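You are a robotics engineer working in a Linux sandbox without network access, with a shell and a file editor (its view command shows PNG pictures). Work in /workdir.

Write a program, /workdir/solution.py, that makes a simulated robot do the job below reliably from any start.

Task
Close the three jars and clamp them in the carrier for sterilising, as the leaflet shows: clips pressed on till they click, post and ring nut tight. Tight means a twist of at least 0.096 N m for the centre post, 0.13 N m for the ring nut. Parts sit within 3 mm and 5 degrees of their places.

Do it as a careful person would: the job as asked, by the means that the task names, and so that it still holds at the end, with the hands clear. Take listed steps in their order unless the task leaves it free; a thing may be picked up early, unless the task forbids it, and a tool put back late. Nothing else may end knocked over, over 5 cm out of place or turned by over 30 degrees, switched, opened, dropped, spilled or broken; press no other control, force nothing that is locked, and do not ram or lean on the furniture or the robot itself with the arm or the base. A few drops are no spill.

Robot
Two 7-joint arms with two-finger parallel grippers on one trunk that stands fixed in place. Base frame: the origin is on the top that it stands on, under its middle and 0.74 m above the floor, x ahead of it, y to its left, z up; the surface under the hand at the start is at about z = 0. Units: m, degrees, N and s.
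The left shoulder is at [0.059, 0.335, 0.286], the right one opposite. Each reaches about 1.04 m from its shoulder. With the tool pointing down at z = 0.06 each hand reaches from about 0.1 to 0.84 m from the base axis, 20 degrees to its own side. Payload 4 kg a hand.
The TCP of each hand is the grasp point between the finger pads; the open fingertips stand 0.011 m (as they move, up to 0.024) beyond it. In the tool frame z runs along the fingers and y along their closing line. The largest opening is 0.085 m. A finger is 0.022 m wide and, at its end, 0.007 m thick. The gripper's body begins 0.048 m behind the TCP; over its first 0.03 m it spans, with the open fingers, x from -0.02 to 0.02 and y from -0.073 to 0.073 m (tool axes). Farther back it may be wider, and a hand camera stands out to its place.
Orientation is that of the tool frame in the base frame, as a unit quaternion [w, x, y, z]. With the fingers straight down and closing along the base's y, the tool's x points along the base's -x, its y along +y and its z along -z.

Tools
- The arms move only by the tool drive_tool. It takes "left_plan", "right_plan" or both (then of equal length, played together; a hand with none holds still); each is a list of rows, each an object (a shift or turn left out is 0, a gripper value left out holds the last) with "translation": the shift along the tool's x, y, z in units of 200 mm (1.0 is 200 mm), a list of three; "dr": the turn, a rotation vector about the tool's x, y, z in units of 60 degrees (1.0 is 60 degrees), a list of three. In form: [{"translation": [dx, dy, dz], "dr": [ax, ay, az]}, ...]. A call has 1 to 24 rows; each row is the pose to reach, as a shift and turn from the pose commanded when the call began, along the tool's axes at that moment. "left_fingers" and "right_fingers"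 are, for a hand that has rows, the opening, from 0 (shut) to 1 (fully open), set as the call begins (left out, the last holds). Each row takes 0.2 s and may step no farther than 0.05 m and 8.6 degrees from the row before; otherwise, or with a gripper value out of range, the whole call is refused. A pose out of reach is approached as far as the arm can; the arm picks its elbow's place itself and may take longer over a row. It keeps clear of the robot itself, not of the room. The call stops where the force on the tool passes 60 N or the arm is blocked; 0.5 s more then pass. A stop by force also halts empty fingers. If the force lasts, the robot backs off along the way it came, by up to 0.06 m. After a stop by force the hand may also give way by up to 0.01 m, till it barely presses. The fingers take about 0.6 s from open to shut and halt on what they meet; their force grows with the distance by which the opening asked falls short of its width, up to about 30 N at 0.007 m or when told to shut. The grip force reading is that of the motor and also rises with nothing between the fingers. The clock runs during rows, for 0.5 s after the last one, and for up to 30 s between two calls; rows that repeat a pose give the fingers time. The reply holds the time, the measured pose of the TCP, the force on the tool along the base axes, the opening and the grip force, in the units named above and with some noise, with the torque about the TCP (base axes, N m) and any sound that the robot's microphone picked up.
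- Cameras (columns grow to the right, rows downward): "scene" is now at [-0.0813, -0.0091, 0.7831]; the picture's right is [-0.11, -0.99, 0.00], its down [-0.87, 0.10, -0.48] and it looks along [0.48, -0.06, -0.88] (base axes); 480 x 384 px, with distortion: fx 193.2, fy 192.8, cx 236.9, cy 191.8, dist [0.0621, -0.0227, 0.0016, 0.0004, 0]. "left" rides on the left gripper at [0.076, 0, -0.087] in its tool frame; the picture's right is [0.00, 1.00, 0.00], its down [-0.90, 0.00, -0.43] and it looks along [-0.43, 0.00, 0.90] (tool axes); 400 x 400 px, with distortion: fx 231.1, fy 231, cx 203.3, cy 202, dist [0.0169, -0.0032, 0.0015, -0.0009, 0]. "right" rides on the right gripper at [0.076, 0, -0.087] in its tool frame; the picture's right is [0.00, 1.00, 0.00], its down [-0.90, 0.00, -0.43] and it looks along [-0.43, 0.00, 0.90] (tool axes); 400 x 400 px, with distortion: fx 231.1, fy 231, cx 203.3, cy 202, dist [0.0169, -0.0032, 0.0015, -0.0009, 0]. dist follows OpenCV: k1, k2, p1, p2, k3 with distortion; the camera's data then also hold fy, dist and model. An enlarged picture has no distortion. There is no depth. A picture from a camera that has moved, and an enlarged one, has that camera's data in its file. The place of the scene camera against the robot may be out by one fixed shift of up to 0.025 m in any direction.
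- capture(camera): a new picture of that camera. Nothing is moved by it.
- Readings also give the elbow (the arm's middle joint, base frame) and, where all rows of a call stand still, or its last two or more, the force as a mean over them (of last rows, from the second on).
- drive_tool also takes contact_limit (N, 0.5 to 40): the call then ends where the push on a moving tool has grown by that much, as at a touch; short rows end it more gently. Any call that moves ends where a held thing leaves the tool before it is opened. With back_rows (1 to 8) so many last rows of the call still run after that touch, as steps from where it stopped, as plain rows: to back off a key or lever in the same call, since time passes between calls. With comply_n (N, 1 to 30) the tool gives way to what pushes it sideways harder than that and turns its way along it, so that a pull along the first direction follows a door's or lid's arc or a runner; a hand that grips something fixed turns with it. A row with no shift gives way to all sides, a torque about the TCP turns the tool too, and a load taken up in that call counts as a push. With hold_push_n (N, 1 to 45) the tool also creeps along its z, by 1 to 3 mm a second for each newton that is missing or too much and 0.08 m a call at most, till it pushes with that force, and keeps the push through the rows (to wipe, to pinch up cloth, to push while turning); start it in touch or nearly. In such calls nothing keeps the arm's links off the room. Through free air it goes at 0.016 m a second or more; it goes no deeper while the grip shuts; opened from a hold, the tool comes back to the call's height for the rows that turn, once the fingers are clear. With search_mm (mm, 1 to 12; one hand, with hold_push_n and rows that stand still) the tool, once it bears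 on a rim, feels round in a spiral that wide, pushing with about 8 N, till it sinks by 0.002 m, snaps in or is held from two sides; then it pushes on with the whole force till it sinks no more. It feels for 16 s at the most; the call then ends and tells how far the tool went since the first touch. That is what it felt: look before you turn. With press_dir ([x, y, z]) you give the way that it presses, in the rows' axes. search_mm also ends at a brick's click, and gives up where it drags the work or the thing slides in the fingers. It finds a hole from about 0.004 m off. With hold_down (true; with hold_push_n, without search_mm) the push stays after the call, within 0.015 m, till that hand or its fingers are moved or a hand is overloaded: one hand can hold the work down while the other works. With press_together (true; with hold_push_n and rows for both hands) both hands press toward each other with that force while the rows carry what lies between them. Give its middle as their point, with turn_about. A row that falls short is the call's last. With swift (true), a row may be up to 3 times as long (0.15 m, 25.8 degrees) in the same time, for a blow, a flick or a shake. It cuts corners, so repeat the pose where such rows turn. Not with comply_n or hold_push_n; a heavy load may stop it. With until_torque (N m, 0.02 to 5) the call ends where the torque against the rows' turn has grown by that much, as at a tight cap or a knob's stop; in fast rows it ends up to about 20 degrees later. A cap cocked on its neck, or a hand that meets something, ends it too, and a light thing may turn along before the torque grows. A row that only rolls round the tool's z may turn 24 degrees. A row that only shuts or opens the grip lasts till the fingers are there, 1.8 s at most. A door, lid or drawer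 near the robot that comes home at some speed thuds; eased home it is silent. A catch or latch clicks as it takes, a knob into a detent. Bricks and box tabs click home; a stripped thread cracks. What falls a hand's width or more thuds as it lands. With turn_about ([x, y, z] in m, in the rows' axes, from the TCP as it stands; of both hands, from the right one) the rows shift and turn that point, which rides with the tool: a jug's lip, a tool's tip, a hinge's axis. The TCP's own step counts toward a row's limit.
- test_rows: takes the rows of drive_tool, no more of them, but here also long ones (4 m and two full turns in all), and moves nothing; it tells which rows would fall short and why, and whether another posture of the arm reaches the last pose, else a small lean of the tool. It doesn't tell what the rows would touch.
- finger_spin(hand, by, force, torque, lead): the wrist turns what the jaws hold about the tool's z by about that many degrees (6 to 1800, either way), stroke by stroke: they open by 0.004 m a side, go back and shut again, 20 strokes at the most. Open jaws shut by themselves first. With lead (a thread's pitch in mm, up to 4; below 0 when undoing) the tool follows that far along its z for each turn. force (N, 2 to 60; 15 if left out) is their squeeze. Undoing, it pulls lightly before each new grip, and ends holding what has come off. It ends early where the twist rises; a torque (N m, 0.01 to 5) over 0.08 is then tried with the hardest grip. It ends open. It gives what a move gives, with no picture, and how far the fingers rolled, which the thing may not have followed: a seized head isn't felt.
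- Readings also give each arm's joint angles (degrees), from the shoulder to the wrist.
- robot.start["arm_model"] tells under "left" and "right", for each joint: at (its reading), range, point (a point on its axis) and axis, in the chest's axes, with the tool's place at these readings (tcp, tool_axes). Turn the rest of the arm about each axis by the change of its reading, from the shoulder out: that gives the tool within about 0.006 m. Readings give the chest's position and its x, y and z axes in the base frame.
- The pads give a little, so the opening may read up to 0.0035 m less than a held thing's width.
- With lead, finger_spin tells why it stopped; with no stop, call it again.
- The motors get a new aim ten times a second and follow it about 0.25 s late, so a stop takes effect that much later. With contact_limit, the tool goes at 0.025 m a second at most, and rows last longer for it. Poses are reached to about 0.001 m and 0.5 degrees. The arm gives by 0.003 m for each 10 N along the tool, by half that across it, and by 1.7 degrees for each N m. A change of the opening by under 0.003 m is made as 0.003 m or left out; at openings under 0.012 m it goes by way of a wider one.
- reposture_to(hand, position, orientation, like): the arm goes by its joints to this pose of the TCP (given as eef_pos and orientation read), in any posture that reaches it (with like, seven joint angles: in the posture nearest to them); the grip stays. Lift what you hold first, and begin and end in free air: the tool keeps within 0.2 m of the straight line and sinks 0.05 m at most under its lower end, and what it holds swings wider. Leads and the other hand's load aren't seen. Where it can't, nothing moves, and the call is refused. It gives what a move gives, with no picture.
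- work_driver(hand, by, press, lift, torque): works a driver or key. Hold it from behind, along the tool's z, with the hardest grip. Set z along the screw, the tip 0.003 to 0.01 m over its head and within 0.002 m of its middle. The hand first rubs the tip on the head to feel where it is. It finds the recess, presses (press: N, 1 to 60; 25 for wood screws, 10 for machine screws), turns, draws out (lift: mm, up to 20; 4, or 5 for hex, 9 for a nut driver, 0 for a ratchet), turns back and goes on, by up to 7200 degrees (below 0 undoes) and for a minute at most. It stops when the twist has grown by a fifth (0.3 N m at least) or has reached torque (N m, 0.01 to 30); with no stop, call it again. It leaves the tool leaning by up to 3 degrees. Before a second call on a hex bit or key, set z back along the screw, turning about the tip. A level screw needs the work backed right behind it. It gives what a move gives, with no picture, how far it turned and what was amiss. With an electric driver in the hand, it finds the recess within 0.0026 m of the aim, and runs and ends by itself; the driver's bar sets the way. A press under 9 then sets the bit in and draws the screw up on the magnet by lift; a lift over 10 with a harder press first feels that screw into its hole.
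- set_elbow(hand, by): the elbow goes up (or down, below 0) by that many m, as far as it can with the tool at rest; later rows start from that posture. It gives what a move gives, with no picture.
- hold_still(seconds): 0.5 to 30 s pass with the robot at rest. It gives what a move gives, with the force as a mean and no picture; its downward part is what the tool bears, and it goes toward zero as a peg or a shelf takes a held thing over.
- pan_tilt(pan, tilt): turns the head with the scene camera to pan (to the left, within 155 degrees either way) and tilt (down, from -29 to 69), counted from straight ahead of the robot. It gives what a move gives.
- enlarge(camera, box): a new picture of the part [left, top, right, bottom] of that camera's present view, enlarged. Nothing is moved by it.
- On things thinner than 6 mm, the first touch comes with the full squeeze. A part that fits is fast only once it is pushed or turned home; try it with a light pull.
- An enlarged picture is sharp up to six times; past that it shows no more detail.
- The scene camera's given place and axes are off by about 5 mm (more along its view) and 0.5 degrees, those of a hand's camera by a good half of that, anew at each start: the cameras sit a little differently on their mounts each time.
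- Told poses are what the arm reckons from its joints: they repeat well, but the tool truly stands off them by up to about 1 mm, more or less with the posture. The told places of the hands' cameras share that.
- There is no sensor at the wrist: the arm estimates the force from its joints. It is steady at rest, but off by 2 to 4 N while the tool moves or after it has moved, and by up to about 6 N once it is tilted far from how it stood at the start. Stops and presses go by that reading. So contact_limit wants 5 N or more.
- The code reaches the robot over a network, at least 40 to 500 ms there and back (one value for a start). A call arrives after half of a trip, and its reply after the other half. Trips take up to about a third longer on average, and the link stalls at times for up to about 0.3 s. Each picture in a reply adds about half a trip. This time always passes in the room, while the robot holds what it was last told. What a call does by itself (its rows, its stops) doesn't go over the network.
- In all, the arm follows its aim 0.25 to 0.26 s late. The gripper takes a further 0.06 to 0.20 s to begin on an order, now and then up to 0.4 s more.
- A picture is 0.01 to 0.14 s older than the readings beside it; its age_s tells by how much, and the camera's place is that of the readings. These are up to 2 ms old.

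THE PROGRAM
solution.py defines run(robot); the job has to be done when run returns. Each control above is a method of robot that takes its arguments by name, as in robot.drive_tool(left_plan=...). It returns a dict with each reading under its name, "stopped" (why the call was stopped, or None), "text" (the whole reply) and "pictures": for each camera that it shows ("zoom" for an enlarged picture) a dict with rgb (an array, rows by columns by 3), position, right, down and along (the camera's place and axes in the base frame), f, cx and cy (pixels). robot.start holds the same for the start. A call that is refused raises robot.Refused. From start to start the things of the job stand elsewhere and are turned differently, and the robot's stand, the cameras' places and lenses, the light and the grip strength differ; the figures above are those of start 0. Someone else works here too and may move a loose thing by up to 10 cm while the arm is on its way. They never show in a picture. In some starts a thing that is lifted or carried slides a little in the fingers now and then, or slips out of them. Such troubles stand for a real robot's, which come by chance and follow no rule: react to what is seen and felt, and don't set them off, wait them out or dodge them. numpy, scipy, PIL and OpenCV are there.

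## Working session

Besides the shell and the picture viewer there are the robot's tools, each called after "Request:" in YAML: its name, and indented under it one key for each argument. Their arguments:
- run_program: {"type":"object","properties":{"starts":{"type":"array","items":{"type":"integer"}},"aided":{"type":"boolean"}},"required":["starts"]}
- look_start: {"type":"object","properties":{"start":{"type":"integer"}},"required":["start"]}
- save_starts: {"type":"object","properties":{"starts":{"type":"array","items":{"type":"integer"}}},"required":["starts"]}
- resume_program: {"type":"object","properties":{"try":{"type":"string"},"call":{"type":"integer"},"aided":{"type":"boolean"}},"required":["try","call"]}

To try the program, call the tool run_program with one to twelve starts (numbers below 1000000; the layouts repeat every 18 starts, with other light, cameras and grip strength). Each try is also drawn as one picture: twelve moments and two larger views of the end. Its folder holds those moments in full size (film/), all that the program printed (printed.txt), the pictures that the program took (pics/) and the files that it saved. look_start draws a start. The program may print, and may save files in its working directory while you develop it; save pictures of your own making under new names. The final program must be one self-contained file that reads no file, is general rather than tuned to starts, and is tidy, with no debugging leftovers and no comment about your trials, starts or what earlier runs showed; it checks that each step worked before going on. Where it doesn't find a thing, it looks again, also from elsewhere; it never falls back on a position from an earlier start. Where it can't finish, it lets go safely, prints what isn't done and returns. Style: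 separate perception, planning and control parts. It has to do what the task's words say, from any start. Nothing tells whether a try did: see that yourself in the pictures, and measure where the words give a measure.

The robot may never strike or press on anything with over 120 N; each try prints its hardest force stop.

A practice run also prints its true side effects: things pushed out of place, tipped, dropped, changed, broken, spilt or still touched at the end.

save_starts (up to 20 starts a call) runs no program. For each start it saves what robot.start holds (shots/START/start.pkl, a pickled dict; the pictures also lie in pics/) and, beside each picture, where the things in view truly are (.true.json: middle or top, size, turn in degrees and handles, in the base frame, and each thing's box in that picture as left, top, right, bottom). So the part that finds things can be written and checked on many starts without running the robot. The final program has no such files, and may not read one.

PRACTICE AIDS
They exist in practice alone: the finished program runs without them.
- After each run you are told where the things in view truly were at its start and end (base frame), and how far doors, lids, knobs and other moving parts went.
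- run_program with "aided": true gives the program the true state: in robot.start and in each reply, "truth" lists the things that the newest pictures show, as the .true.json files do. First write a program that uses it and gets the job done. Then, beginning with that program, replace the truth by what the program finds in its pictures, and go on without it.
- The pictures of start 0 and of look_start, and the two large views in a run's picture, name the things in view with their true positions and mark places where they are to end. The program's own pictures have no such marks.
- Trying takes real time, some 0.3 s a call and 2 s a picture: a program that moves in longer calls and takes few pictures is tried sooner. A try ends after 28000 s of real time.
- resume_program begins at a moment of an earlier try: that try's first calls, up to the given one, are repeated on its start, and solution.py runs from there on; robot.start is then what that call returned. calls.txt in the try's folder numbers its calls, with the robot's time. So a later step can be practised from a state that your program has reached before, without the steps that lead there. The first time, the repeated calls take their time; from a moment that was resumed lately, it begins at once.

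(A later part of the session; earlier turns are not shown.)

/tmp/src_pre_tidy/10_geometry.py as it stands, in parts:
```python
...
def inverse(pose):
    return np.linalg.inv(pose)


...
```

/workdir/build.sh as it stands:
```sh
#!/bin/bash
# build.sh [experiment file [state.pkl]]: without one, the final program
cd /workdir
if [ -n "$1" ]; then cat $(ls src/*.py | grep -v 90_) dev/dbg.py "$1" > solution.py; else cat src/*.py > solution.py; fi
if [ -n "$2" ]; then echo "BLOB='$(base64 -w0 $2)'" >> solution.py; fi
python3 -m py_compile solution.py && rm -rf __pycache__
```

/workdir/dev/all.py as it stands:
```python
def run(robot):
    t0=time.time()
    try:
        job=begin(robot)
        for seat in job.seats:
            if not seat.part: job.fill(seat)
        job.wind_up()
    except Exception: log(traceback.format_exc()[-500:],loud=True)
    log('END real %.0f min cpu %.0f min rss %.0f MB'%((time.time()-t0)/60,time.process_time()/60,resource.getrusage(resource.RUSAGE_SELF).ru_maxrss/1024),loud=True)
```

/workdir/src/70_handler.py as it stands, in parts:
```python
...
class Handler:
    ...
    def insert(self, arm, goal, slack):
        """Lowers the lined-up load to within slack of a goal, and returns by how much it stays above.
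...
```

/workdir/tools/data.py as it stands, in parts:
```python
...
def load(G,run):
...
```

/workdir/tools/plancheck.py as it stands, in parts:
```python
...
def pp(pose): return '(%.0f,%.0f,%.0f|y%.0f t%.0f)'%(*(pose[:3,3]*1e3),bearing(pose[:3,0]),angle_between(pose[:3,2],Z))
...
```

```bash
cd /workdir/tools && cat data.py | head -40; cat pc2.py; cat > /tmp/f5.py <<'EOF'
import sys,pickle; sys.path.insert(0,'/workdir/tools')
from plancheck import *
F=pickle.load(open('/tmp/fail_5_clip.pkl','rb'))
for n,p,*fl in F['parts']:
    if n=='clip': print(n,pp(inverse(F['board'])@p),fl)
print(pp(F['board']))
EOF
python3 /tmp/f5.py; grep -h "next_move.*clip" ../runs/02[35]*start{23,41,59,77}*/log.txt 2>/dev/null | cut -c1-200; ls ../runs | grep -E "start(5|23|41|59|77|95)$"
```

```text
"""Loads the pictures of a look-only run as Picture objects."""
import json,glob,re,sys,numpy as np
from PIL import Image
def source(upto='99'):
    G={}
    for f in sorted(glob.glob('/workdir/src/*.py')):
        if f.split('/')[-1][:2]<=upto: exec(compile(open(f).read(),f,'exec'),G)
    return G
def read(f):
    d=json.load(open(f.replace('.png','.json'))); d['rgb']=np.array(Image.open(f).convert('RGB')); return d
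def load(G,run):
    J=json.load(open(run+'/log.json')); files=sorted(glob.glob(run+'/pics/*zoom.png'))
    assert len(files)==len(J['log']),(run,len(files),len(J['log']))
    cams={s:G['Camera'](read(f'{run}/pics/000_{s}.png')) for s in('left','right','scene')}
    for s in('left','right'): cams[s].mount=np.array(J['mounts'][s])
    for f,e in zip(files,J['log']):
        e['file']=f; d=read(f); e['pic']=G['Picture'](d,cams[e['side']],G['frame'](d['position'],d['down'],d['along'])@np.linalg.inv(cams[e['side']].mount),G['hand_solids'](e['opening']) if 'opening' in e else ())
    J['cams']=cams; J['board']=np.array(J['board'])
    return J
RUNS=sorted(r for r in glob.glob('/workdir/runs/01[34]_start*') if glob.glob(r+'/log.json'))
def truth_pose(G,t):
    """pose of an untilted or flat-lying part from its truth entry (None if not determined)"""
    shift,turn,Z,X=G['shift'],G['turn'],G['Z'],G['X']; n=t['name'].split()[-1]; c=np.array(t['centre'])
    if t['tilt']==0:
        z={'seal':0.018}.get(n,0.01 if t['foot_top_z'][0]>0.005 else 0)
        if n=='holder':
            R=turn(Z,t['yaw']-90); return shift(c[0],c[1],z)@R@shift(*HOLDER_OFF,0)
        return shift(c[0],c[1],z)@turn(Z,t['yaw']-90 if n=='seal' else t['yaw'])
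    if n=='clip' and t['tilt']==90: return shift(c[0],c[1],0.017)@turn(Z,t['yaw'])@turn(X,90)@shift(0,0,-0.02)
HOLDER_OFF=(-0.0128,0)
def groups(J):
    out={}
    for e in J['log']:
        if 'truth' in e: out.setdefault((e['tag'],tuple(e['truth']['centre'])),[]).append(e)
    return out
def calibrate_left(G,J):
    S=G['Kind']('s',[G['moved'](s,G['shift'](x,0,0)) for x in(-0.096,0,0.096) for s in G['SEAL'].solids],360)
    g=J['board']@G['shift'](0.0037,0.29,0.018)@G['turn'](G['Z'],180)
    return G['Fit'](S,g,[e['pic'] for e in J['log'] if e['tag']=='seal'],G['leeway']((1,1,0.2),0.1),(0.004,0.003,0.002,0.001,0.0006,0.0004),calibrate=True)
def calibrated(G,run):
"""A planning scene in which all seats before a kind are filled."""
import sys; sys.path.insert(0,'/workdir/tools')
from plancheck import *
np.set_printoptions(precision=1,suppress=True,linewidth=200)
def setup(layout,kind,filled=0,src=None):
    board,poses=src or pickle.load(open(f'/workdir/runs/013_start{18+layout}/poses.pkl','rb'))
    m=mock.Mock(layout,G); crew=Crew(Link(m),board); sp=crew.space
    carrier=Part(CARRIER,board@CARRIER_ON_BOARD); carrier.fitted=True
    sp.parts=[carrier]+[Part(K[n],p) for n,p in poses]+[Part(STICKS,p) for n,p in poses if n=='seal']
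    for arm in sorted(crew.arms,key=lambda a:a.side): crew.send_to_rest(arm)
    for seat in assembly(carrier):
        if seat.kind is kind:
            if not filled: return crew,sp,Planner(sp),seat
            filled-=1
        loose=sp.loose(seat.kind)
        if loose and seat.kind is not kind: sp.parts.remove(loose[0])
        seat.part=Part(seat.kind,seat.poses()[0]); seat.part.fitted=True; sp.parts.append(seat.part)
def why(crew,pl,part,grips=None):
    sp=crew.space
    print('part',part.kind.name,pp(inverse(sp.board)@part.pose))
    part.pose=spun_level(part)
    for arm in crew.arms:
        for i,g in enumerate(grips or GRIPS[part.kind]):
            tool=part.pose@g.pose
            if pitch(tool)<65 and abs(tool[2,1])<0.6:
                room=pl.grip_room(part,g,tool); st=arm.router.stances(tool)
                if room>-0.002: print(' ',arm.side[0],i,'w%.0f pitch %.0f slope %.0f az %.0f room %.1f stances %d'%(g.width*1e3,pitch(tool),np.degrees(np.arcsin(tool[2,1])),bearing(-tool[:3,2]),room*1e3,len(st[0])),'cost %.0f'%st[1].min() if len(st[0]) else '',bool(pl.usable(arm,tool[None])[0]))
def limit(sp,part,g,tool):
    out=[]
    for w,tools in ((g.width,[tool,lifted(tool,0.02)]),(g.opening,[backed_off(tool,b) for b in (0,0.015,0.03,BACK_OFF)])):
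        load=empty_hand(w); tools=np.array(tools); c=carry(tools,load.corners)
        for i,s in enumerate(sp.furniture+sp.ground):
            d=s.distance(c).min(0)+(0.002 if i>=len(sp.furniture) else -0.002); out.append((d.min(),'f%d/h%d'%(i,d.argmin()//8)))
        for o in sp.standing([part]):
            out.append((nearest(load.solids,carry(inverse(tools)@o.pose,o.kind.surface)).min(),o.kind.name))
    d,n=min(out); return '%.1f %s'%(d*1e3,n)
def arm_limit(sp,arm,tool):
    P=arm.kinematics.postures(tool)
    if not len(P): return 'noIK'
    slack=arm.kinematics.slack(P); room=sp.arm_room(arm,P); ok=slack>8
    if not ok.any(): return 'slack %.0f j%d'%(slack.max(),np.minimum(P-arm.kinematics.low,arm.kinematics.high-P)[slack.argmax()].argmin()+1)
    q=P[ok][room[ok].argmax()]; _,c,r=sp.balls(arm,q[None]); c=c[0]; n=len(sp.LINK_BALLS); out=[]
    for i,s in enumerate(sp.furniture): d=s.distance(c[:n])-r[:n]; out.append((d.min(),'f%d/b%d'%(i,d.argmin())))
    d=nearest(sp.columns,c[7:])-r[7:]; out.append((d.min(),'col/b%d'%(7+d.argmin())))
    o=[a for a in sp.arms if a is not arm][0]; d=norm(c[:,None]-sp.balls(o,(o.rest_posture if arm.resting else o.posture)[None])[1][0])-r-r[:,None]-0.02; out.append((d.min(),'other b%d-%d'%np.unravel_index(d.argmin(),d.shape)))
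    d=norm(c[n:,None]-c[None,:4])-r[:4]-r[n:,None]; out.append((d.min(),'own'))
    d,w=min(out); return '%.0f(%.0f) %s'%(room[ok].max()*1e3,d*1e3,w)
def show(crew,sp,pl,part,n=6,least=-1):
    print(part.kind.name,pp(inverse(sp.board)@part.pose),carry(inverse(sp.board),part.middle())*1e3,'axes',part.pose[:3,:3].T.round(2).tolist())
    R=[]; part.pose=spun_level(part)
    for i,g in enumerate(GRIPS[part.kind]):
        tool=part.pose@getattr(g,'approach',g.pose)
        if pitch(tool)<60 and abs(tool[2,1])<0.6: R.append((pl.grip_room(part,g,tool),i,g,tool))
    R=[r for r in sorted(R,key=lambda r:-r[0]) if r[0]>least]
    for r,i,g,tool in R[::max(1,len(R)//n)] if least>-1 else R[:n]:
        print('  ',i,'w%.0f pitch %.0f slope %.0f az %.0f camaz %.0f'%(g.width*1e3,pitch(tool),np.degrees(np.arcsin(tool[2,1])),bearing(-tool[:3,2]),bearing(tool[:3,0])),limit(sp,part,g,tool),[arm_limit(sp,a,tool) for a in crew.arms])
def best(crew,sp,pl,part,n=6,least=0.0,grips=None):
    print(part.kind.name,pp(inverse(sp.board)@part.pose),carry(inverse(sp.board),part.middle())*1e3)
    part.pose=spun_level(part); R=[]
    for i,g in enumerate(grips or GRIPS[part.kind]):
        tool=part.pose@getattr(g,'approach',g.pose)
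        if pitch(tool)<62 and abs(tool[2,1])<0.65:
            r=pl.grip_room(part,g,tool)
            if r>least:
                rooms=[]
                for a in crew.arms:
                    P=a.kinematics.postures(tool); P=P[a.kinematics.slack(P)>8] if len(P) else P
                    rooms.append(sp.arm_room(a,P).max() if len(P) else -1)
                R.append((min(max(rooms),0.02)+min(r,0.005)*3,i,g,tool))
    print('  ',len(R),'with room')
    for r,i,g,tool in sorted(R,key=lambda r:-r[0])[:n]:
        print('  ',i,'w%.0f pitch %.0f slope %.0f az %.0f camaz %.0f'%(g.width*1e3,pitch(tool),np.degrees(np.arcsin(tool[2,1])),bearing(-tool[:3,2]),bearing(tool[:3,0])),limit(sp,part,g,tool),[arm_limit(sp,a,tool) for a in crew.arms])
def failed(name):
    S=pickle.load(open(f'/tmp/fail_{name}.pkl','rb')); m=mock.Mock(S['start'],G); crew=Crew(Link(m),S['board']); sp=crew.space
    KK={**K,'carrier':CARRIER,'sticks':STICKS}
    for n,pose,*flags in S['parts']:
        p=Part(KK[n],pose); p.held,p.lost,p.fitted=flags; sp.parts.append(p)
    m.q=S['q']; m.aim={h:m.k[h].forward(m.q[h][None])[0][0] for h in m.k}; crew.arms[0].link.call('hold_still',seconds=0.5)
    for a,(r,rp,o,hold,i) in zip(crew.arms,S['arms']):
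        a.aim=a.tool; a.resting,a.rest_posture=r,rp; a.load=Load(o,None if i is None else sp.parts[i],hold)
    side,legs,k=S['last']; return crew,sp,[a for a in crew.arms if a.side==side][0],legs,k
def rooms(sp,arm,q,load):
    _,c,r=sp.balls(arm,q[None]); c=c[0]; n=len(sp.LINK_BALLS); out=[]; tool=arm.kinematics.forward(q[None])[0]
    for i,s in enumerate(sp.furniture): d=s.distance(c[:n])-r[:n]; out.append((d.min(),'f%d/b%d'%(i,d.argmin())))
    d=nearest(sp.columns,c[7:])-r[7:]; out.append((d.min(),'col/b%d'%(7+d.argmin())))
    d=sp.towel.distance(c[:n])-r[:n]; out.append((max(d.min(),0.005),'towel'))
    o=[a for a in sp.arms if a is not arm][0]; d=norm(c[:,None]-sp.balls(o,(o.rest_posture if arm.resting else o.posture)[None])[1][0])-r-r[:,None]-0.02; out.append((d.min(),'other b%d-%d'%np.unravel_index(d.argmin(),d.shape)))
    d=norm(c[n:,None]-c[None,:4])-r[:4]-r[n:,None]; out.append((d.min(),'own'))
    out+=[(sp.hand_room(tool,load)[0],'hand'),(sp.cargo_room(tool,load)[0],'cargo'),(load.lowest(tool)[0]-sp.clutter(),'floor')]
    return ' '.join('%s:%.0f'%(w,d*1e3) for d,w in sorted(out)[:3])+' slack %.0f'%arm.kinematics.slack(q)
clip (-17,0,82|y-90 t0) [False, False, True]
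clip (68,49,82|y90 t0) [False, False, True]
(315,-55,0|y0 t0)
006_start5
013_start23
023_start5
```

```bash
cd /workdir && ./build.sh dev/all.py && df -h /workdir | tail -1 && du -sh runs
```

```text
/dev/vda        252G  7.5G   74G  10% /
5.9G	runs
```

Request:
run_program:
  starts: [54,61,70,55,72,74,75,57,76,77,78]
  aided: true

```text
start 54: the program ran to its end; ended at 1746 s after 960 calls; force stops 0; side effects: none; picture: runs/027_start54/film.png
truly, at the start (base frame, m): little coulis jar middle [0.247, 0.106, 0.05], turned 170.0 degrees; rubber seal middle [0.269, 0.235, 0.019], turned -90.0 degrees; glass lid middle [0.235, -0.237, 0.018], turned -93.0 degrees; little coulis jar middle [0.371, 0.096, 0.05], turned -8.0 degrees; rubber seal middle [0.365, 0.235, 0.019], turned -90.0 degrees; glass lid middle [0.365, -0.24, 0.018], turned -90.0 degrees; little coulis jar middle [0.47, 0.152, 0.05], turned -179.0 degrees; rubber seal middle [0.461, 0.235, 0.019], turned -90.0 degrees; glass lid middle [0.461, -0.24, 0.018], turned -90.0 degrees; three-armed holder middle [0.278, -0.13, 0.018], turned 90.0 degrees; spring clip middle [0.274, -0.329, 0.017], turned -70.0 degrees; spring clip middle [0.228, -0.355, 0.017], turned 122.0 degrees; spring clip middle [0.453, -0.319, 0.017], turned 83.0 degrees; centre post middle [0.255, 0.015, 0.072], turned -90.0 degrees; ring nut middle [0.212, -0.008, 0.014], turned 88.0 degrees; jar carrier leaflet middle [0.629, -0.203, 0.133], turned -90.0 degrees
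truly, at the end (base frame, m): little coulis jar middle [0.434, -0.102, 0.059], turned -150.0 degrees; rubber seal middle [0.436, -0.105, 0.091], turned 30.0 degrees; glass lid middle [0.435, -0.101, 0.1], turned -161.0 degrees; little coulis jar middle [0.35, -0.054, 0.059], turned -13.0 degrees; rubber seal middle [0.346, -0.054, 0.091], turned -91.0 degrees; glass lid middle [0.349, -0.054, 0.1], turned -82.0 degrees; little coulis jar middle [0.435, -0.005, 0.059], turned 152.0 degrees; rubber seal middle [0.437, -0.002, 0.091], turned 150.0 degrees; glass lid middle [0.434, -0.005, 0.1], turned -20.0 degrees; three-armed holder middle [0.412, -0.064, 0.131], turned 31.0 degrees; spring clip middle [0.434, -0.102, 0.102], turned 91.0 degrees; spring clip middle [0.435, -0.005, 0.102], turned 90.0 degrees; spring clip middle [0.35, -0.054, 0.102], turned 89.0 degrees; centre post middle [0.406, -0.054, 0.087], turned -85.0 degrees; ring nut middle [0.406, -0.054, 0.166], turned 41.0 degrees; little blue t-shirt middle [0.486, 0.433, 0.035], its own corners (two of the hem, then the upper outer ends) [[0.411, 0.435, 0.002], [0.477, 0.44, 0.001], [0.539, 0.342, 0.001], [0.428, 0.515, 0.001]], the middle of its top edge [0.575, 0.41, 0.002], 21% lying open
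[233|390s] survey board (365.1,-54.7,0.0|y0.1 t0.0) missing [] cpu 73.3
[258|555s] tighten 1421 691! 2! 0! True
[576|1007s] SLID clip [ 0.3 -0.1  2.1] [ 3.  -0.7  0.3]
[611|1056s] SLID clip [ 0.4  0.2 -1.5] [-2.5  0.2 -0.1]
[953|1738s] tighten 2173 49! 2! 1! True
[960|1746s] END real 58 min cpu 4 min rss 373 MB

start 61: the program ran to its end; ended at 3201 s after 1534 calls; force stops 0; side effects: none; picture: runs/027_start61/film.png
truly, at the start (base frame, m): little coulis jar middle [0.221, 0.144, 0.05], turned 83.0 degrees; rubber seal middle [0.219, 0.235, 0.019], turned -90.0 degrees; glass lid middle [0.163, -0.253, 0.017], turned 122.0 degrees; little coulis jar middle [0.315, 0.13, 0.05], turned -90.0 degrees; rubber seal middle [0.315, 0.235, 0.019], turned -90.0 degrees; glass lid middle [0.315, -0.24, 0.018], turned -90.0 degrees; little coulis jar middle [0.449, 0.111, 0.05], turned -157.0 degrees; rubber seal middle [0.411, 0.235, 0.019], turned -90.0 degrees; glass lid middle [0.411, -0.24, 0.018], turned -90.0 degrees; three-armed holder middle [0.228, -0.13, 0.018], turned 90.0 degrees; spring clip middle [0.254, -0.41, 0.017], turned -32.0 degrees; spring clip middle [0.315, -0.345, 0.03], turned -90.0 degrees; spring clip middle [0.378, -0.341, 0.017], turned -169.0 degrees; centre post middle [0.205, 0.015, 0.072], turned -90.0 degrees; ring nut middle [0.167, 0.057, 0.014], turned 69.0 degrees; jar carrier leaflet middle [0.58, -0.22, 0.133], turned -90.0 degrees
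truly, at the end (base frame, m): little coulis jar middle [0.298, -0.055, 0.059], turned 9.0 degrees; rubber seal middle [0.219, 0.235, 0.019], turned -90.0 degrees; glass lid middle [0.162, -0.253, 0.017], turned 122.0 degrees; little coulis jar middle [0.383, -0.006, 0.059], turned -91.0 degrees; rubber seal middle [0.315, 0.235, 0.019], turned -90.0 degrees; glass lid middle [0.315, -0.24, 0.018], turned -90.0 degrees; little coulis jar middle [0.269, 0.102, 0.05], turned 40.0 degrees; rubber seal middle [0.411, 0.235, 0.019], turned -90.0 degrees; glass lid middle [0.411, -0.24, 0.018], turned -90.0 degrees; three-armed holder middle [0.228, -0.13, 0.018], turned 90.0 degrees; spring clip middle [0.253, -0.411, 0.016], turned -31.0 degrees; spring clip middle [0.315, -0.345, 0.03], turned -90.0 degrees; spring clip middle [0.378, -0.341, 0.017], turned -169.0 degrees; centre post middle [0.355, -0.055, 0.087], turned -99.0 degrees; ring nut middle [0.167, 0.057, 0.014], turned 69.0 degrees; jar carrier work board middle [0.315, -0.055, 0.012], turned -90.0 degrees
[308|577s] survey board (314.5,-55.0,0.0|y-0.0 t0.0) missing [] cpu 108.2
[336|752s] tighten 1455 2! 1! 0! True
[360|790s] !! drive_tool stopped in row 4 (left hand): the held thing left the tool; the commanded pose is now the measured o
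Setback: the left arm was stopped: stopped in row 4 (left hand): the held thing left the tool; the commanded pose is now the measured one.
Setback: the fingers did not close on the jar.
Setback: the fingers did not close on the jar.
Setback: the fingers did not close on the jar.
Setback: the jar is not where it was.
[1534|3201s] e(path[:rows])["stopped"]):
                            ~~~~~~~~~~^^^^^^^^^^^^^
  File "solution.py", line 1813, in drive
    reply = self.link.call("drive_tool", **options)
  File "solution.py", line 2644, in call
    if D.t>globals().get('SIM_LIMIT',3200) or time.time()-D.t0>60*globals().get('REAL_LIMIT',110): raise Enough('out of time')
                                                                                                   ^^^^^^^^^^^^^^^^^^^^^^^^^^^
<run_path>.Enough: out of time

[1534|3201s] END real 77 min cpu 12 min rss 374 MB

start 70: the program ran to its end; ended at 3202 s after 1685 calls; force stops 2, the hardest at 67 N; side effects: none; picture: runs/027_start70/film.png
truly, at the start (base frame, m): little coulis jar middle [0.164, 0.023, 0.03], turned 110.0 degrees; rubber seal middle [0.269, 0.235, 0.019], turned -90.0 degrees; glass lid middle [0.269, -0.24, 0.018], turned -90.0 degrees; little coulis jar middle [0.355, 0.124, 0.05], turned 126.0 degrees; rubber seal middle [0.365, 0.235, 0.019], turned -90.0 degrees; glass lid middle [0.365, -0.24, 0.018], turned -90.0 degrees; little coulis jar middle [0.578, 0.098, 0.03], turned -100.0 degrees; rubber seal middle [0.461, 0.235, 0.019], turned -90.0 degrees; glass lid middle [0.461, -0.24, 0.018], turned -90.0 degrees; three-armed holder middle [0.278, -0.13, 0.018], turned 90.0 degrees; spring clip middle [0.271, -0.326, 0.017], turned -81.0 degrees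; spring clip middle [0.302, -0.393, 0.017], turned -12.0 degrees; spring clip middle [0.469, -0.372, 0.017], turned 96.0 degrees; centre post middle [0.255, 0.015, 0.072], turned -90.0 degrees; ring nut middle [0.201, -0.032, 0.012], turned 1.0 degrees; jar carrier leaflet middle [0.63, -0.22, 0.133], turned -90.0 degrees
truly, at the end (base frame, m): little coulis jar middle [0.349, -0.056, 0.059], turned -163.0 degrees; rubber seal middle [0.269, 0.235, 0.019], turned -90.0 degrees; glass lid middle [0.269, -0.24, 0.018], turned -90.0 degrees; little coulis jar middle [0.434, -0.006, 0.059], turned 110.0 degrees; rubber seal middle [0.365, 0.235, 0.019], turned -90.0 degrees; glass lid middle [0.365, -0.24, 0.018], turned -90.0 degrees; little coulis jar middle [0.323, 0.144, 0.05], turned -17.0 degrees; rubber seal middle [0.461, 0.235, 0.019], turned -90.0 degrees; glass lid middle [0.461, -0.24, 0.018], turned -90.0 degrees; three-armed holder middle [0.278, -0.13, 0.018], turned 90.0 degrees; spring clip middle [0.271, -0.326, 0.017], turned -81.0 degrees; spring clip middle [0.302, -0.393, 0.017], turned -12.0 degrees; spring clip middle [0.469, -0.372, 0.017], turned 96.0 degrees; centre post middle [0.405, -0.055, 0.087], turned -111.0 degrees; ring nut middle [0.201, -0.032, 0.012], turned 1.0 degrees; jar carrier work board middle [0.365, -0.055, 0.012], turned -90.0 degrees
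[267|423s] survey board (364.8,-55.2,0.0|y-0.1 t0.0) missing [] cpu 76.0
[293|587s] tighten 1415 685! 0! 1! True
Setback: the fingers did not close on the jar.
[985|1915s] SLID jar [-0.4 -0.   0.6] [ 0.1  0.5 -0. ]
[1029|1990s] !! drive_tool stopped in row 1 (left hand): the force on the tool passed its limit at 64 N (the readings are from 
Setback: the left arm was stopped: stopped in row 1 (left hand): the force on the tool passed its limit at 64 N (the readings are from after the stop); the commanded pose is now the measured one.
[1062|2047s] !! drive_tool stopped in row 1 (left hand): the force on the tool passed its limit at 67 N (the readings are from 
Setback: the left arm was stopped: stopped in row 1 (left hand): the force on the tool passed its limit at 67 N (the readings are from after the stop); the commanded pose is now the measured one.
[1685|3202s] e(path[:rows])["stopped"]):
                            ~~~~~~~~~~^^^^^^^^^^^^^
  File "solution.py", line 1813, in drive
    reply = self.link.call("drive_tool", **options)
  File "solution.py", line 2644, in call
    if D.t>globals().get('SIM_LIMIT',3200) or time.time()-D.t0>60*globals().get('REAL_LIMIT',110): raise Enough('out of time')
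                                                                                                   ^^^^^^^^^^^^^^^^^^^^^^^^^^^
<run_path>.Enough: out of time

[1685|3202s] END real 79 min cpu 13 min rss 372 MB

start 55: the program ran to its end; ended at 2068 s after 1159 calls; force stops 0; side effects: none; picture: runs/027_start55/film.png
truly, at the start (base frame, m): little coulis jar middle [0.225, 0.08, 0.05], turned -62.0 degrees; rubber seal middle [0.269, 0.235, 0.019], turned -90.0 degrees; glass lid middle [0.209, -0.256, 0.016], turned 116.0 degrees; little coulis jar middle [0.365, 0.13, 0.05], turned -90.0 degrees; rubber seal middle [0.365, 0.235, 0.019], turned -90.0 degrees; glass lid middle [0.365, -0.24, 0.018], turned -90.0 degrees; little coulis jar middle [0.488, 0.107, 0.05], turned -172.0 degrees; rubber seal middle [0.461, 0.235, 0.019], turned -90.0 degrees; glass lid middle [0.456, -0.207, 0.018], turned -25.0 degrees; three-armed holder middle [0.278, -0.13, 0.018], turned 90.0 degrees; spring clip middle [0.263, -0.396, 0.017], turned 4.0 degrees; spring clip middle [0.335, -0.307, 0.017], turned 14.0 degrees; spring clip middle [0.429, -0.389, 0.017], turned 165.0 degrees; centre post middle [0.255, 0.015, 0.072], turned -90.0 degrees; ring nut middle [0.27, -0.023, 0.02], turned 151.0 degrees; jar carrier leaflet middle [0.628, -0.203, 0.133], turned -90.0 degrees
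truly, at the end (base frame, m): little coulis jar middle [0.435, -0.103, 0.059], turned -4.0 degrees; rubber seal middle [0.436, -0.106, 0.091], turned 30.0 degrees; glass lid middle [0.434, -0.102, 0.1], turned 42.0 degrees; little coulis jar middle [0.35, -0.054, 0.059], turned -140.0 degrees; rubber seal middle [0.346, -0.055, 0.091], turned -89.0 degrees; glass lid middle [0.349, -0.054, 0.1], turned -55.0 degrees; little coulis jar middle [0.435, -0.006, 0.059], turned 180.0 degrees; rubber seal middle [0.437, -0.002, 0.091], turned 150.0 degrees; glass lid middle [0.435, -0.005, 0.1], turned -4.0 degrees; three-armed holder middle [0.413, -0.065, 0.131], turned 31.0 degrees; spring clip middle [0.435, -0.103, 0.102], turned -90.0 degrees; spring clip middle [0.35, -0.054, 0.102], turned 90.0 degrees; spring clip middle [0.435, -0.006, 0.102], turned -90.0 degrees; centre post middle [0.406, -0.054, 0.087], turned -47.0 degrees; ring nut middle [0.406, -0.054, 0.166], turned 122.0 degrees; little blue t-shirt middle [0.486, 0.433, 0.035], its own corners (two of the hem, then the upper outer ends) [[0.411, 0.435, 0.002], [0.477, 0.44, 0.001], [0.539, 0.342, 0.001], [0.428, 0.515, 0.001]], the middle of its top edge [0.575, 0.41, 0.002], 21% lying open
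[246|430s] survey board (365.0,-54.9,0.0|y-0.1 t0.0) missing [] cpu 91.8
[272|593s] tighten 1412 682! 1! 0! True
[343|677s] SLID jar [0.1 0.  4.6] [ 0.1 -0.1  0. ]
[445|823s] !! drive_tool stopped in row 4 (left hand): the held thing left the tool; the commanded pose is now the measured o
Setback: the seal has slipped out.
[472|864s] SLID seal [ 1.  -0.2  2.5] [-0.1 -5.1  0.4]
[699|1222s] SLID clip [ 1.  -0.1  1.1] [ 6.1 -0.7  0.4]
[776|1359s] !! REFUSED reposture_to was refused: it found no way there; nothing moved
[783|1377s] SLID clip [-1.7 -0.   0.2] [ 3.6 -0.1 -0.3]
[846|1480s] !! drive_tool stopped in row 7 (right hand): the held thing left the tool; the commanded pose is now the measured 
Setback: the right arm was stopped: stopped in row 7 (right hand): the held thing left the tool; the commanded pose is now the measured one.
[924|1589s] SLID holder [-0.  -0.2  0.3] [-0.1  0.8  0.2]
Setback: the carrier is not where it was.
[939|1604s] SLID holder [-0.7 -0.1  1.5] [ 0.4 -0.6 -2.4]
[1152|2060s] tighten 2178 32! 38! 3! 2! True
[1159|2068s] END real 65 min cpu 5 min rss 369 MB

start 72: the program ran to its end; ended at 1965 s after 1073 calls; force stops 1, the hardest at 60 N; side effects: none; picture: runs/027_start72/film.png
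truly, at the start (base frame, m): little coulis jar middle [0.247, 0.106, 0.05], turned 169.0 degrees; rubber seal middle [0.269, 0.235, 0.019], turned -90.0 degrees; glass lid middle [0.235, -0.237, 0.018], turned -93.0 degrees; little coulis jar middle [0.371, 0.096, 0.05], turned -8.0 degrees; rubber seal middle [0.365, 0.235, 0.019], turned -90.0 degrees; glass lid middle [0.365, -0.24, 0.018], turned -90.0 degrees; little coulis jar middle [0.47, 0.152, 0.05], turned -179.0 degrees; rubber seal middle [0.461, 0.235, 0.019], turned -90.0 degrees; three-armed holder middle [0.278, -0.13, 0.018], turned 90.0 degrees; spring clip middle [0.274, -0.329, 0.017], turned -70.0 degrees; spring clip middle [0.228, -0.355, 0.017], turned 121.0 degrees; spring clip middle [0.453, -0.319, 0.017], turned 83.0 degrees; centre post middle [0.255, 0.015, 0.072], turned -90.0 degrees; ring nut middle [0.212, -0.008, 0.014], turned 88.0 degrees; carrier base middle [0.405, -0.055, 0.025], turned -90.0 degrees; jar carrier work board middle [0.365, -0.055, 0.012], turned -90.0 degrees
truly, at the end (base frame, m): little coulis jar middle [0.434, -0.102, 0.059], turned 137.0 degrees; rubber seal middle [0.436, -0.105, 0.091], turned 29.0 degrees; glass lid middle [0.435, -0.102, 0.1], turned -151.0 degrees; little coulis jar middle [0.434, -0.005, 0.059], turned -21.0 degrees; rubber seal middle [0.346, -0.053, 0.091], turned -90.0 degrees; glass lid middle [0.35, -0.053, 0.1], turned -55.0 degrees; little coulis jar middle [0.35, -0.053, 0.059], turned 123.0 degrees; rubber seal middle [0.436, -0.001, 0.091], turned 151.0 degrees; glass lid middle [0.433, -0.005, 0.1], turned -23.0 degrees; three-armed holder middle [0.412, -0.064, 0.131], turned 31.0 degrees; spring clip middle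 [0.434, -0.102, 0.102], turned 90.0 degrees; spring clip middle [0.434, -0.005, 0.102], turned 89.0 degrees; spring clip middle [0.35, -0.053, 0.102], turned 89.0 degrees; centre post middle [0.406, -0.054, 0.087], turned -90.0 degrees; ring nut middle [0.406, -0.054, 0.166], turned -12.0 degrees; little blue t-shirt middle [0.486, 0.433, 0.035], its own corners (two of the hem, then the upper outer ends) [[0.411, 0.434, 0.002], [0.477, 0.44, 0.001], [0.539, 0.341, 0.001], [0.428, 0.515, 0.001]], the middle of its top edge [0.576, 0.41, 0.002], 21% lying open
[12|40s] !! reposture_to stopped (right hand): the arm was blocked (forearm on something outside); the commanded pose is now 
[23|84s] !! reposture_to stopped (right hand): the force on the tool passed its limit at 60 N (the readings are from after th
[274|507s] survey board (364.5,-54.9,0.0|y-0.0 t0.0) missing [] cpu 114.9
[299|669s] tighten 1413 683! 2! 0! True
Setback: the jar is not where it was.
[1067|1958s] tighten 2178 16! 54! 4! 1! True
[1073|1965s] END real 64 min cpu 5 min rss 375 MB

start 74: the program ran to its end; ended at 2381 s after 1315 calls; force stops 0; side effects: none; picture: runs/027_start74/film.png
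truly, at the start (base frame, m): little coulis jar middle [0.223, 0.147, 0.05], turned -144.0 degrees; rubber seal middle [0.269, 0.235, 0.019], turned -90.0 degrees; glass lid middle [0.358, -0.412, 0.017], turned -132.0 degrees; little coulis jar middle [0.368, 0.11, 0.05], turned 150.0 degrees; rubber seal middle [0.365, 0.235, 0.019], turned -90.0 degrees; glass lid middle [0.365, -0.24, 0.018], turned -90.0 degrees; little coulis jar middle [0.495, 0.134, 0.05], turned 134.0 degrees; rubber seal middle [0.461, 0.235, 0.019], turned -90.0 degrees; glass lid middle [0.482, -0.207, 0.018], turned -77.0 degrees; three-armed holder middle [0.215, -0.111, 0.018], turned -155.0 degrees; spring clip middle [0.214, -0.399, 0.017], turned -108.0 degrees; spring clip middle [0.308, -0.296, 0.017], turned -172.0 degrees; spring clip middle [0.482, -0.407, 0.017], turned 84.0 degrees; centre post middle [0.255, 0.015, 0.072], turned -90.0 degrees; ring nut middle [0.257, 0.054, 0.02], turned 38.0 degrees; blue hand towel middle [0.208, -0.487, 0.585], its own corners [[0.335, -0.486, 0.433], [0.098, -0.479, 0.444], [0.073, -0.49, 0.456], [0.343, -0.497, 0.461]], 6% lying open
truly, at the end (base frame, m): little coulis jar middle [0.434, -0.105, 0.059], turned 106.0 degrees; rubber seal middle [0.436, -0.108, 0.091], turned 27.0 degrees; glass lid middle [0.435, -0.105, 0.1], turned 147.0 degrees; little coulis jar middle [0.351, -0.056, 0.059], turned 114.0 degrees; rubber seal middle [0.347, -0.056, 0.091], turned -90.0 degrees; glass lid middle [0.35, -0.057, 0.1], turned -51.0 degrees; little coulis jar middle [0.434, -0.007, 0.059], turned 118.0 degrees; rubber seal middle [0.436, -0.004, 0.091], turned 150.0 degrees; glass lid middle [0.434, -0.007, 0.1], turned -21.0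 degrees; three-armed holder middle [0.412, -0.044, 0.131], turned 150.0 degrees; spring clip middle [0.434, -0.105, 0.102], turned 89.0 degrees; spring clip middle [0.434, -0.007, 0.102], turned 90.0 degrees; spring clip middle [0.351, -0.056, 0.102], turned 89.0 degrees; centre post middle [0.406, -0.056, 0.087], turned -93.0 degrees; ring nut middle [0.406, -0.056, 0.166], turned 46.0 degrees; little blue t-shirt middle [0.486, 0.433, 0.035], its own corners (two of the hem, then the upper outer ends) [[0.411, 0.434, 0.002], [0.477, 0.44, 0.001], [0.539, 0.341, 0.001], [0.428, 0.515, 0.001]], the middle of its top edge [0.576, 0.41, 0.002], 21% lying open
[21|55s] !! REFUSED reposture_to was refused: it found no way there; nothing moved
[493|871s] survey board (364.3,-55.4,0.0|y0.0 t0.0) missing [] cpu 241.4
[523|1063s] tighten 1428 685! 13! 2! 2! True
[908|1617s] SLID clip [-1.2  0.1  5. ] [ 1.7 -0.1  1.4]
[913|1625s] SLID clip [ 0.1  0.  -3.1] [ 3.2  0.7 -0.5]
[1308|2372s] tighten 2179 53! 3! 2! True
[1315|2381s] END real 75 min cpu 8 min rss 375 MB

start 75: the program ran to its end; ended at 2236 s after 1206 calls; force stops 0; side effects: none; picture: runs/027_start75/film.png
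truly, at the start (base frame, m): little coulis jar middle [0.233, 0.059, 0.05], turned -121.0 degrees; rubber seal middle [0.269, 0.185, 0.019], turned -90.0 degrees; glass lid middle [0.281, -0.289, 0.018], turned -176.0 degrees; little coulis jar middle [0.389, 0.046, 0.05], turned 85.0 degrees; rubber seal middle [0.365, 0.185, 0.019], turned -90.0 degrees; glass lid middle [0.365, -0.29, 0.018], turned -90.0 degrees; little coulis jar middle [0.507, 0.057, 0.05], turned 84.0 degrees; rubber seal middle [0.461, 0.185, 0.019], turned -90.0 degrees; glass lid middle [0.467, -0.274, 0.018], turned -132.0 degrees; three-armed holder middle [0.278, -0.18, 0.018], turned 90.0 degrees; spring clip middle [0.3, -0.459, 0.018], turned -37.0 degrees; spring clip middle [0.254, -0.384, 0.017], turned -87.0 degrees; spring clip middle [0.421, -0.423, 0.017], turned -36.0 degrees; centre post middle [0.255, -0.035, 0.072], turned -90.0 degrees; ring nut middle [0.201, -0.071, 0.015], turned -90.0 degrees; blue hand towel middle [0.208, -0.537, 0.585], its own corners [[0.335, -0.536, 0.433], [0.098, -0.53, 0.444], [0.073, -0.539, 0.456], [0.343, -0.545, 0.461]], 6% lying open
truly, at the end (base frame, m): little coulis jar middle [0.434, -0.154, 0.059], turned -18.0 degrees; rubber seal middle [0.436, -0.158, 0.091], turned 29.0 degrees; glass lid middle [0.434, -0.154, 0.1], turned -107.0 degrees; little coulis jar middle [0.349, -0.106, 0.059], turned 114.0 degrees; rubber seal middle [0.345, -0.106, 0.091], turned -91.0 degrees; glass lid middle [0.35, -0.106, 0.1], turned -24.0 degrees; little coulis jar middle [0.433, -0.057, 0.059], turned 65.0 degrees; rubber seal middle [0.435, -0.054, 0.091], turned 148.0 degrees; glass lid middle [0.432, -0.058, 0.1], turned -66.0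 degrees; three-armed holder middle [0.411, -0.094, 0.131], turned 150.0 degrees; spring clip middle [0.434, -0.154, 0.102], turned -92.0 degrees; spring clip middle [0.349, -0.106, 0.102], turned 89.0 degrees; spring clip middle [0.433, -0.057, 0.102], turned 89.0 degrees; centre post middle [0.405, -0.105, 0.087], turned -152.0 degrees; ring nut middle [0.405, -0.105, 0.166], turned 68.0 degrees; little blue t-shirt middle [0.486, 0.383, 0.035], its own corners (two of the hem, then the upper outer ends) [[0.411, 0.384, 0.002], [0.477, 0.39, 0.001], [0.539, 0.291, 0.001], [0.428, 0.465, 0.001]], the middle of its top edge [0.576, 0.36, 0.002], 21% lying open
[378|705s] survey board (364.8,-104.5,0.0|y-0.0 t0.0) missing [] cpu 191.6
[405|870s] tighten 1415 685! 1! 1! True
Setback: the jar is not where it was.
[532|1038s] SLID seal [-1.9 -1.1 13.6] [-0.9 -8.6  0.3]
[575|1100s] SLID seal [ 0.5 -0.4  1.8] [-0.5 -1.9  0.4]
[711|1295s] !! drive_tool stopped in row 4 (right hand): the held thing left the tool; the commanded pose is now the measured 
Setback: the lid has slipped out.
[796|1456s] SLID clip [-0.8  0.  -0.1] [ 0.4  0.3 -0.2]
[1041|1891s] SLID holder [-0.5 -0.   3. ] [-0.8 -0.2  1.8]
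[1124|2016s] SLID nut [-0.8 -0.1  4.4] [-0.3  5.8  0. ]
[1200|2228s] tighten 2174 28! 39! 1! 1! True
[1206|2236s] END real 74 min cpu 8 min rss 374 MB

start 57: the program ran to its end; ended at 2141 s after 1121 calls; force stops 0; side effects: none; picture: runs/027_start57/film.png
truly, at the start (base frame, m): little coulis jar middle [0.233, 0.059, 0.05], turned -121.0 degrees; rubber seal middle [0.269, 0.185, 0.019], turned -90.0 degrees; little coulis jar middle [0.389, 0.046, 0.05], turned 85.0 degrees; rubber seal middle [0.365, 0.185, 0.019], turned -90.0 degrees; little coulis jar middle [0.507, 0.057, 0.05], turned 84.0 degrees; rubber seal middle [0.461, 0.185, 0.019], turned -90.0 degrees; three-armed holder middle [0.278, -0.18, 0.018], turned 90.0 degrees; spring clip middle [0.3, -0.459, 0.018], turned -37.0 degrees; spring clip middle [0.255, -0.384, 0.017], turned -87.0 degrees; spring clip middle [0.422, -0.423, 0.017], turned -36.0 degrees; centre post middle [0.255, -0.035, 0.072], turned -90.0 degrees; ring nut middle [0.201, -0.071, 0.015], turned -90.0 degrees; carrier base middle [0.405, -0.105, 0.025], turned -90.0 degrees; jar carrier work board middle [0.365, -0.105, 0.012], turned -90.0 degrees; blue hand towel middle [0.208, -0.537, 0.585], its own corners [[0.335, -0.536, 0.433], [0.098, -0.529, 0.444], [0.073, -0.54, 0.456], [0.343, -0.547, 0.461]], 6% lying open; little blue t-shirt middle [0.486, 0.383, 0.035], its own corners (two of the hem, then the upper outer ends) [[0.411, 0.385, 0.002], [0.477, 0.39, 0.001], [0.539, 0.292, 0.001], [0.428, 0.465, 0.001]], the middle of its top edge [0.575, 0.36, 0.002], 21% lying open
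truly, at the end (base frame, m): little coulis jar middle [0.434, -0.154, 0.059], turned -37.0 degrees; rubber seal middle [0.435, -0.158, 0.091], turned 29.0 degrees; glass lid middle [0.433, -0.155, 0.1], turned 148.0 degrees; little coulis jar middle [0.349, -0.106, 0.059], turned 39.0 degrees; rubber seal middle [0.345, -0.106, 0.091], turned -92.0 degrees; glass lid middle [0.35, -0.107, 0.1], turned -53.0 degrees; little coulis jar middle [0.434, -0.056, 0.059], turned 55.0 degrees; rubber seal middle [0.436, -0.053, 0.091], turned 150.0 degrees; glass lid middle [0.434, -0.057, 0.1], turned -67.0 degrees; three-armed holder middle [0.413, -0.094, 0.131], turned 150.0 degrees; spring clip middle [0.434, -0.154, 0.102], turned -91.0 degrees; spring clip middle [0.349, -0.106, 0.102], turned -90.0 degrees; spring clip middle [0.434, -0.056, 0.102], turned 89.0 degrees; centre post middle [0.405, -0.105, 0.087], turned -99.0 degrees; ring nut middle [0.405, -0.105, 0.166], turned 1.0 degrees; little blue t-shirt middle [0.486, 0.383, 0.035], its own corners (two of the hem, then the upper outer ends) [[0.411, 0.385, 0.002], [0.477, 0.39, 0.001], [0.539, 0.292, 0.001], [0.428, 0.465, 0.001]], the middle of its top edge [0.575, 0.36, 0.002], 21% lying open
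[18|45s] !! REFUSED reposture_to was refused: it found no way there; nothing moved
[21|60s] !! REFUSED reposture_to was refused: it found no way there; nothing moved
[340|635s] survey board (364.7,-104.9,-0.0|y0.1 t0.0) missing [] cpu 153.9
[366|800s] tighten 1412 682! 0! 0! True
[1115|2132s] tighten 2198 25! 10! 1! 2! True
[1121|2141s] END real 71 min cpu 7 min rss 374 MB

start 76: the program ran to its end; ended at 2281 s after 1129 calls; force stops 0; side effects: none; picture: runs/027_start76/film.png
truly, at the start (base frame, m): little coulis jar middle [0.169, 0.14, 0.05], turned 122.0 degrees; rubber seal middle [0.219, 0.235, 0.019], turned -90.0 degrees; glass lid middle [0.23, -0.262, 0.018], turned 78.0 degrees; little coulis jar middle [0.343, 0.112, 0.05], turned 148.0 degrees; rubber seal middle [0.315, 0.235, 0.019], turned -90.0 degrees; glass lid middle [0.315, -0.24, 0.018], turned -90.0 degrees; little coulis jar middle [0.445, 0.116, 0.05], turned -44.0 degrees; rubber seal middle [0.411, 0.235, 0.019], turned -90.0 degrees; glass lid middle [0.411, -0.24, 0.018], turned -90.0 degrees; three-armed holder middle [0.228, -0.13, 0.018], turned 90.0 degrees; spring clip middle [0.244, -0.412, 0.016], turned 31.0 degrees; spring clip middle [0.315, -0.345, 0.03], turned -90.0 degrees; spring clip middle [0.449, -0.358, 0.017], turned -88.0 degrees; centre post middle [0.205, 0.015, 0.072], turned -90.0 degrees; ring nut middle [0.155, -0.036, 0.015], turned -90.0 degrees; jar carrier leaflet middle [0.591, -0.214, 0.133], turned -90.0 degrees
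truly, at the end (base frame, m): little coulis jar middle [0.383, -0.104, 0.059], turned 145.0 degrees; rubber seal middle [0.385, -0.107, 0.091], turned 30.0 degrees; glass lid middle [0.383, -0.104, 0.1], turned 22.0 degrees; little coulis jar middle [0.298, -0.056, 0.059], turned 147.0 degrees; rubber seal middle [0.295, -0.056, 0.091], turned -88.0 degrees; glass lid middle [0.299, -0.056, 0.1], turned -88.0 degrees; little coulis jar middle [0.383, -0.006, 0.059], turned -79.0 degrees; rubber seal middle [0.385, -0.003, 0.091], turned 148.0 degrees; glass lid middle [0.383, -0.006, 0.1], turned 12.0 degrees; three-armed holder middle [0.361, -0.045, 0.131], turned 151.0 degrees; spring clip middle [0.383, -0.104, 0.102], turned -90.0 degrees; spring clip middle [0.383, -0.006, 0.102], turned 90.0 degrees; spring clip middle [0.298, -0.056, 0.102], turned 92.0 degrees; centre post middle [0.355, -0.055, 0.087], turned -124.0 degrees; ring nut middle [0.355, -0.055, 0.166], turned -4.0 degrees; little blue t-shirt middle [0.436, 0.433, 0.035], its own corners (two of the hem, then the upper outer ends) [[0.361, 0.435, 0.002], [0.427, 0.44, 0.001], [0.489, 0.342, 0.001], [0.378, 0.515, 0.001]], the middle of its top edge [0.525, 0.41, 0.002], 21% lying open
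[334|625s] survey board (314.5,-55.4,0.0|y-0.0 t0.0) missing [] cpu 109.4
[361|800s] tighten 1455 2! 1! 0! True
[1123|2270s] tighten 2173 11! 1! 1! True
[1129|2281s] END real 70 min cpu 5 min rss 374 MB

start 77: the program ran to its end; ended at 2313 s after 1102 calls; force stops 0; side effects: none; picture: runs/027_start77/film.png
truly, at the start (base frame, m): little coulis jar middle [0.222, 0.093, 0.05], turned -90.0 degrees; rubber seal middle [0.219, 0.235, 0.019], turned -90.0 degrees; glass lid middle [0.219, -0.24, 0.018], turned -90.0 degrees; little coulis jar middle [0.315, 0.13, 0.05], turned -90.0 degrees; rubber seal middle [0.315, 0.235, 0.019], turned -90.0 degrees; glass lid middle [0.315, -0.24, 0.018], turned -90.0 degrees; little coulis jar middle [0.419, 0.111, 0.05], turned 75.0 degrees; rubber seal middle [0.411, 0.235, 0.019], turned -90.0 degrees; glass lid middle [0.411, -0.24, 0.018], turned -90.0 degrees; three-armed holder middle [0.228, -0.13, 0.018], turned 90.0 degrees; spring clip middle [0.24, -0.415, 0.014], turned -15.0 degrees; spring clip middle [0.274, -0.314, 0.017], turned 126.0 degrees; spring clip middle [0.348, -0.378, 0.017], turned -40.0 degrees; centre post middle [0.205, 0.015, 0.072], turned -90.0 degrees; ring nut middle [0.2, -0.045, 0.037], turned -90.0 degrees; jar carrier leaflet middle [0.586, -0.215, 0.133], turned -91.0 degrees
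truly, at the end (base frame, m): little coulis jar middle [0.384, -0.105, 0.059], turned -15.0 degrees; rubber seal middle [0.386, -0.109, 0.091], turned 31.0 degrees; glass lid middle [0.385, -0.106, 0.1], turned -139.0 degrees; little coulis jar middle [0.3, -0.056, 0.059], turned -126.0 degrees; rubber seal middle [0.296, -0.056, 0.091], turned -89.0 degrees; glass lid middle [0.299, -0.056, 0.1], turned -81.0 degrees; little coulis jar middle [0.385, -0.007, 0.059], turned 74.0 degrees; rubber seal middle [0.387, -0.004, 0.091], turned 150.0 degrees; glass lid middle [0.384, -0.007, 0.1], turned 3.0 degrees; three-armed holder middle [0.362, -0.045, 0.131], turned 151.0 degrees; spring clip middle [0.384, -0.105, 0.102], turned -90.0 degrees; spring clip middle [0.385, -0.007, 0.102], turned -90.0 degrees; spring clip middle [0.3, -0.056, 0.102], turned 90.0 degrees; centre post middle [0.356, -0.056, 0.087], turned -166.0 degrees; ring nut middle [0.356, -0.056, 0.166], turned -80.0 degrees; little blue t-shirt middle [0.436, 0.433, 0.035], its own corners (two of the hem, then the upper outer ends) [[0.361, 0.434, 0.002], [0.427, 0.44, 0.001], [0.489, 0.341, 0.001], [0.378, 0.515, 0.001]], the middle of its top edge [0.526, 0.41, 0.002], 21% lying open
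[350|692s] survey board (314.9,-55.1,-0.0|y-0.0 t0.0) missing [] cpu 136.2
[372|733s] SLID post [-0.6 -0.   2.8] [ 0.1 -0.5 -0. ]
[381|890s] tighten 1410 680! 2! 1! True
[484|1053s] SLID seal [ 0.8 -0.3  4.5] [-0.  -7.3 -0.1]
[611|1279s] SLID lid [ 0.1 -0.   5.1] [ 0.3 -0.2 -0. ]
[698|1422s] SLID clip [-1.8  0.   3.1] [ 3.7 -0.1  0.3]
[865|1791s] SLID clip [1.  0.  1.7] [ 2.4 -0.  -0.1]
[1096|2303s] tighten 2173 39! 3! 1! True
[1102|2313s] END real 73 min cpu 6 min rss 374 MB

start 78: the program ran to its end; ended at 2135 s after 1136 calls; force stops 0; side effects: none; picture: runs/027_start78/film.png
truly, at the start (base frame, m): little coulis jar middle [0.143, 0.091, 0.029], turned -97.0 degrees; rubber seal middle [0.269, 0.235, 0.019], turned -90.0 degrees; glass lid middle [0.257, -0.253, 0.018], turned -68.0 degrees; little coulis jar middle [0.365, 0.13, 0.05], turned -90.0 degrees; rubber seal middle [0.365, 0.235, 0.019], turned -90.0 degrees; glass lid middle [0.372, -0.258, 0.018], turned -79.0 degrees; little coulis jar middle [0.586, 0.12, 0.029], turned -94.0 degrees; rubber seal middle [0.461, 0.235, 0.019], turned -90.0 degrees; glass lid middle [0.466, -0.265, 0.018], turned -4.0 degrees; three-armed holder middle [0.278, -0.13, 0.018], turned 90.0 degrees; spring clip middle [0.221, -0.363, 0.017], turned -126.0 degrees; spring clip middle [0.338, -0.348, 0.017], turned 93.0 degrees; spring clip middle [0.382, -0.408, 0.017], turned -90.0 degrees; centre post middle [0.255, 0.015, 0.072], turned -90.0 degrees; ring nut middle [0.25, -0.045, 0.037], turned -90.0 degrees; jar carrier leaflet middle [0.632, -0.215, 0.133], turned -89.0 degrees
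truly, at the end (base frame, m): little coulis jar middle [0.434, -0.104, 0.059], turned 4.0 degrees; rubber seal middle [0.436, -0.108, 0.091], turned 30.0 degrees; glass lid middle [0.435, -0.104, 0.1], turned -30.0 degrees; little coulis jar middle [0.435, -0.006, 0.059], turned -116.0 degrees; rubber seal middle [0.346, -0.055, 0.091], turned -87.0 degrees; glass lid middle [0.349, -0.055, 0.1], turned -27.0 degrees; little coulis jar middle [0.35, -0.055, 0.059], turned 108.0 degrees; rubber seal middle [0.437, -0.003, 0.091], turned 150.0 degrees; glass lid middle [0.435, -0.006, 0.1], turned 25.0 degrees; three-armed holder middle [0.411, -0.044, 0.131], turned 151.0 degrees; spring clip middle [0.434, -0.104, 0.102], turned -90.0 degrees; spring clip middle [0.435, -0.006, 0.102], turned -91.0 degrees; spring clip middle [0.35, -0.055, 0.102], turned 90.0 degrees; centre post middle [0.405, -0.055, 0.087], turned -42.0 degrees; ring nut middle [0.405, -0.055, 0.166], turned -168.0 degrees; little blue t-shirt middle [0.486, 0.433, 0.035], its own corners (two of the hem, then the upper outer ends) [[0.411, 0.435, 0.002], [0.477, 0.44, 0.001], [0.539, 0.342, 0.001], [0.428, 0.515, 0.001]], the middle of its top edge [0.575, 0.41, 0.002], 21% lying open
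[233|404s] survey board (365.1,-54.9,0.0|y0.0 t0.0) missing [] cpu 73.5
[260|573s] tighten 1418 688! 0! 0! True
Setback: the fingers did not close on the lid.
[728|1355s] !! REFUSED reposture_to was refused: it found no way there; nothing moved
[1130|2126s] tighten 2170 39! 3! 1! True
[1136|2135s] END real 66 min cpu 4 min rss 373 MB
```

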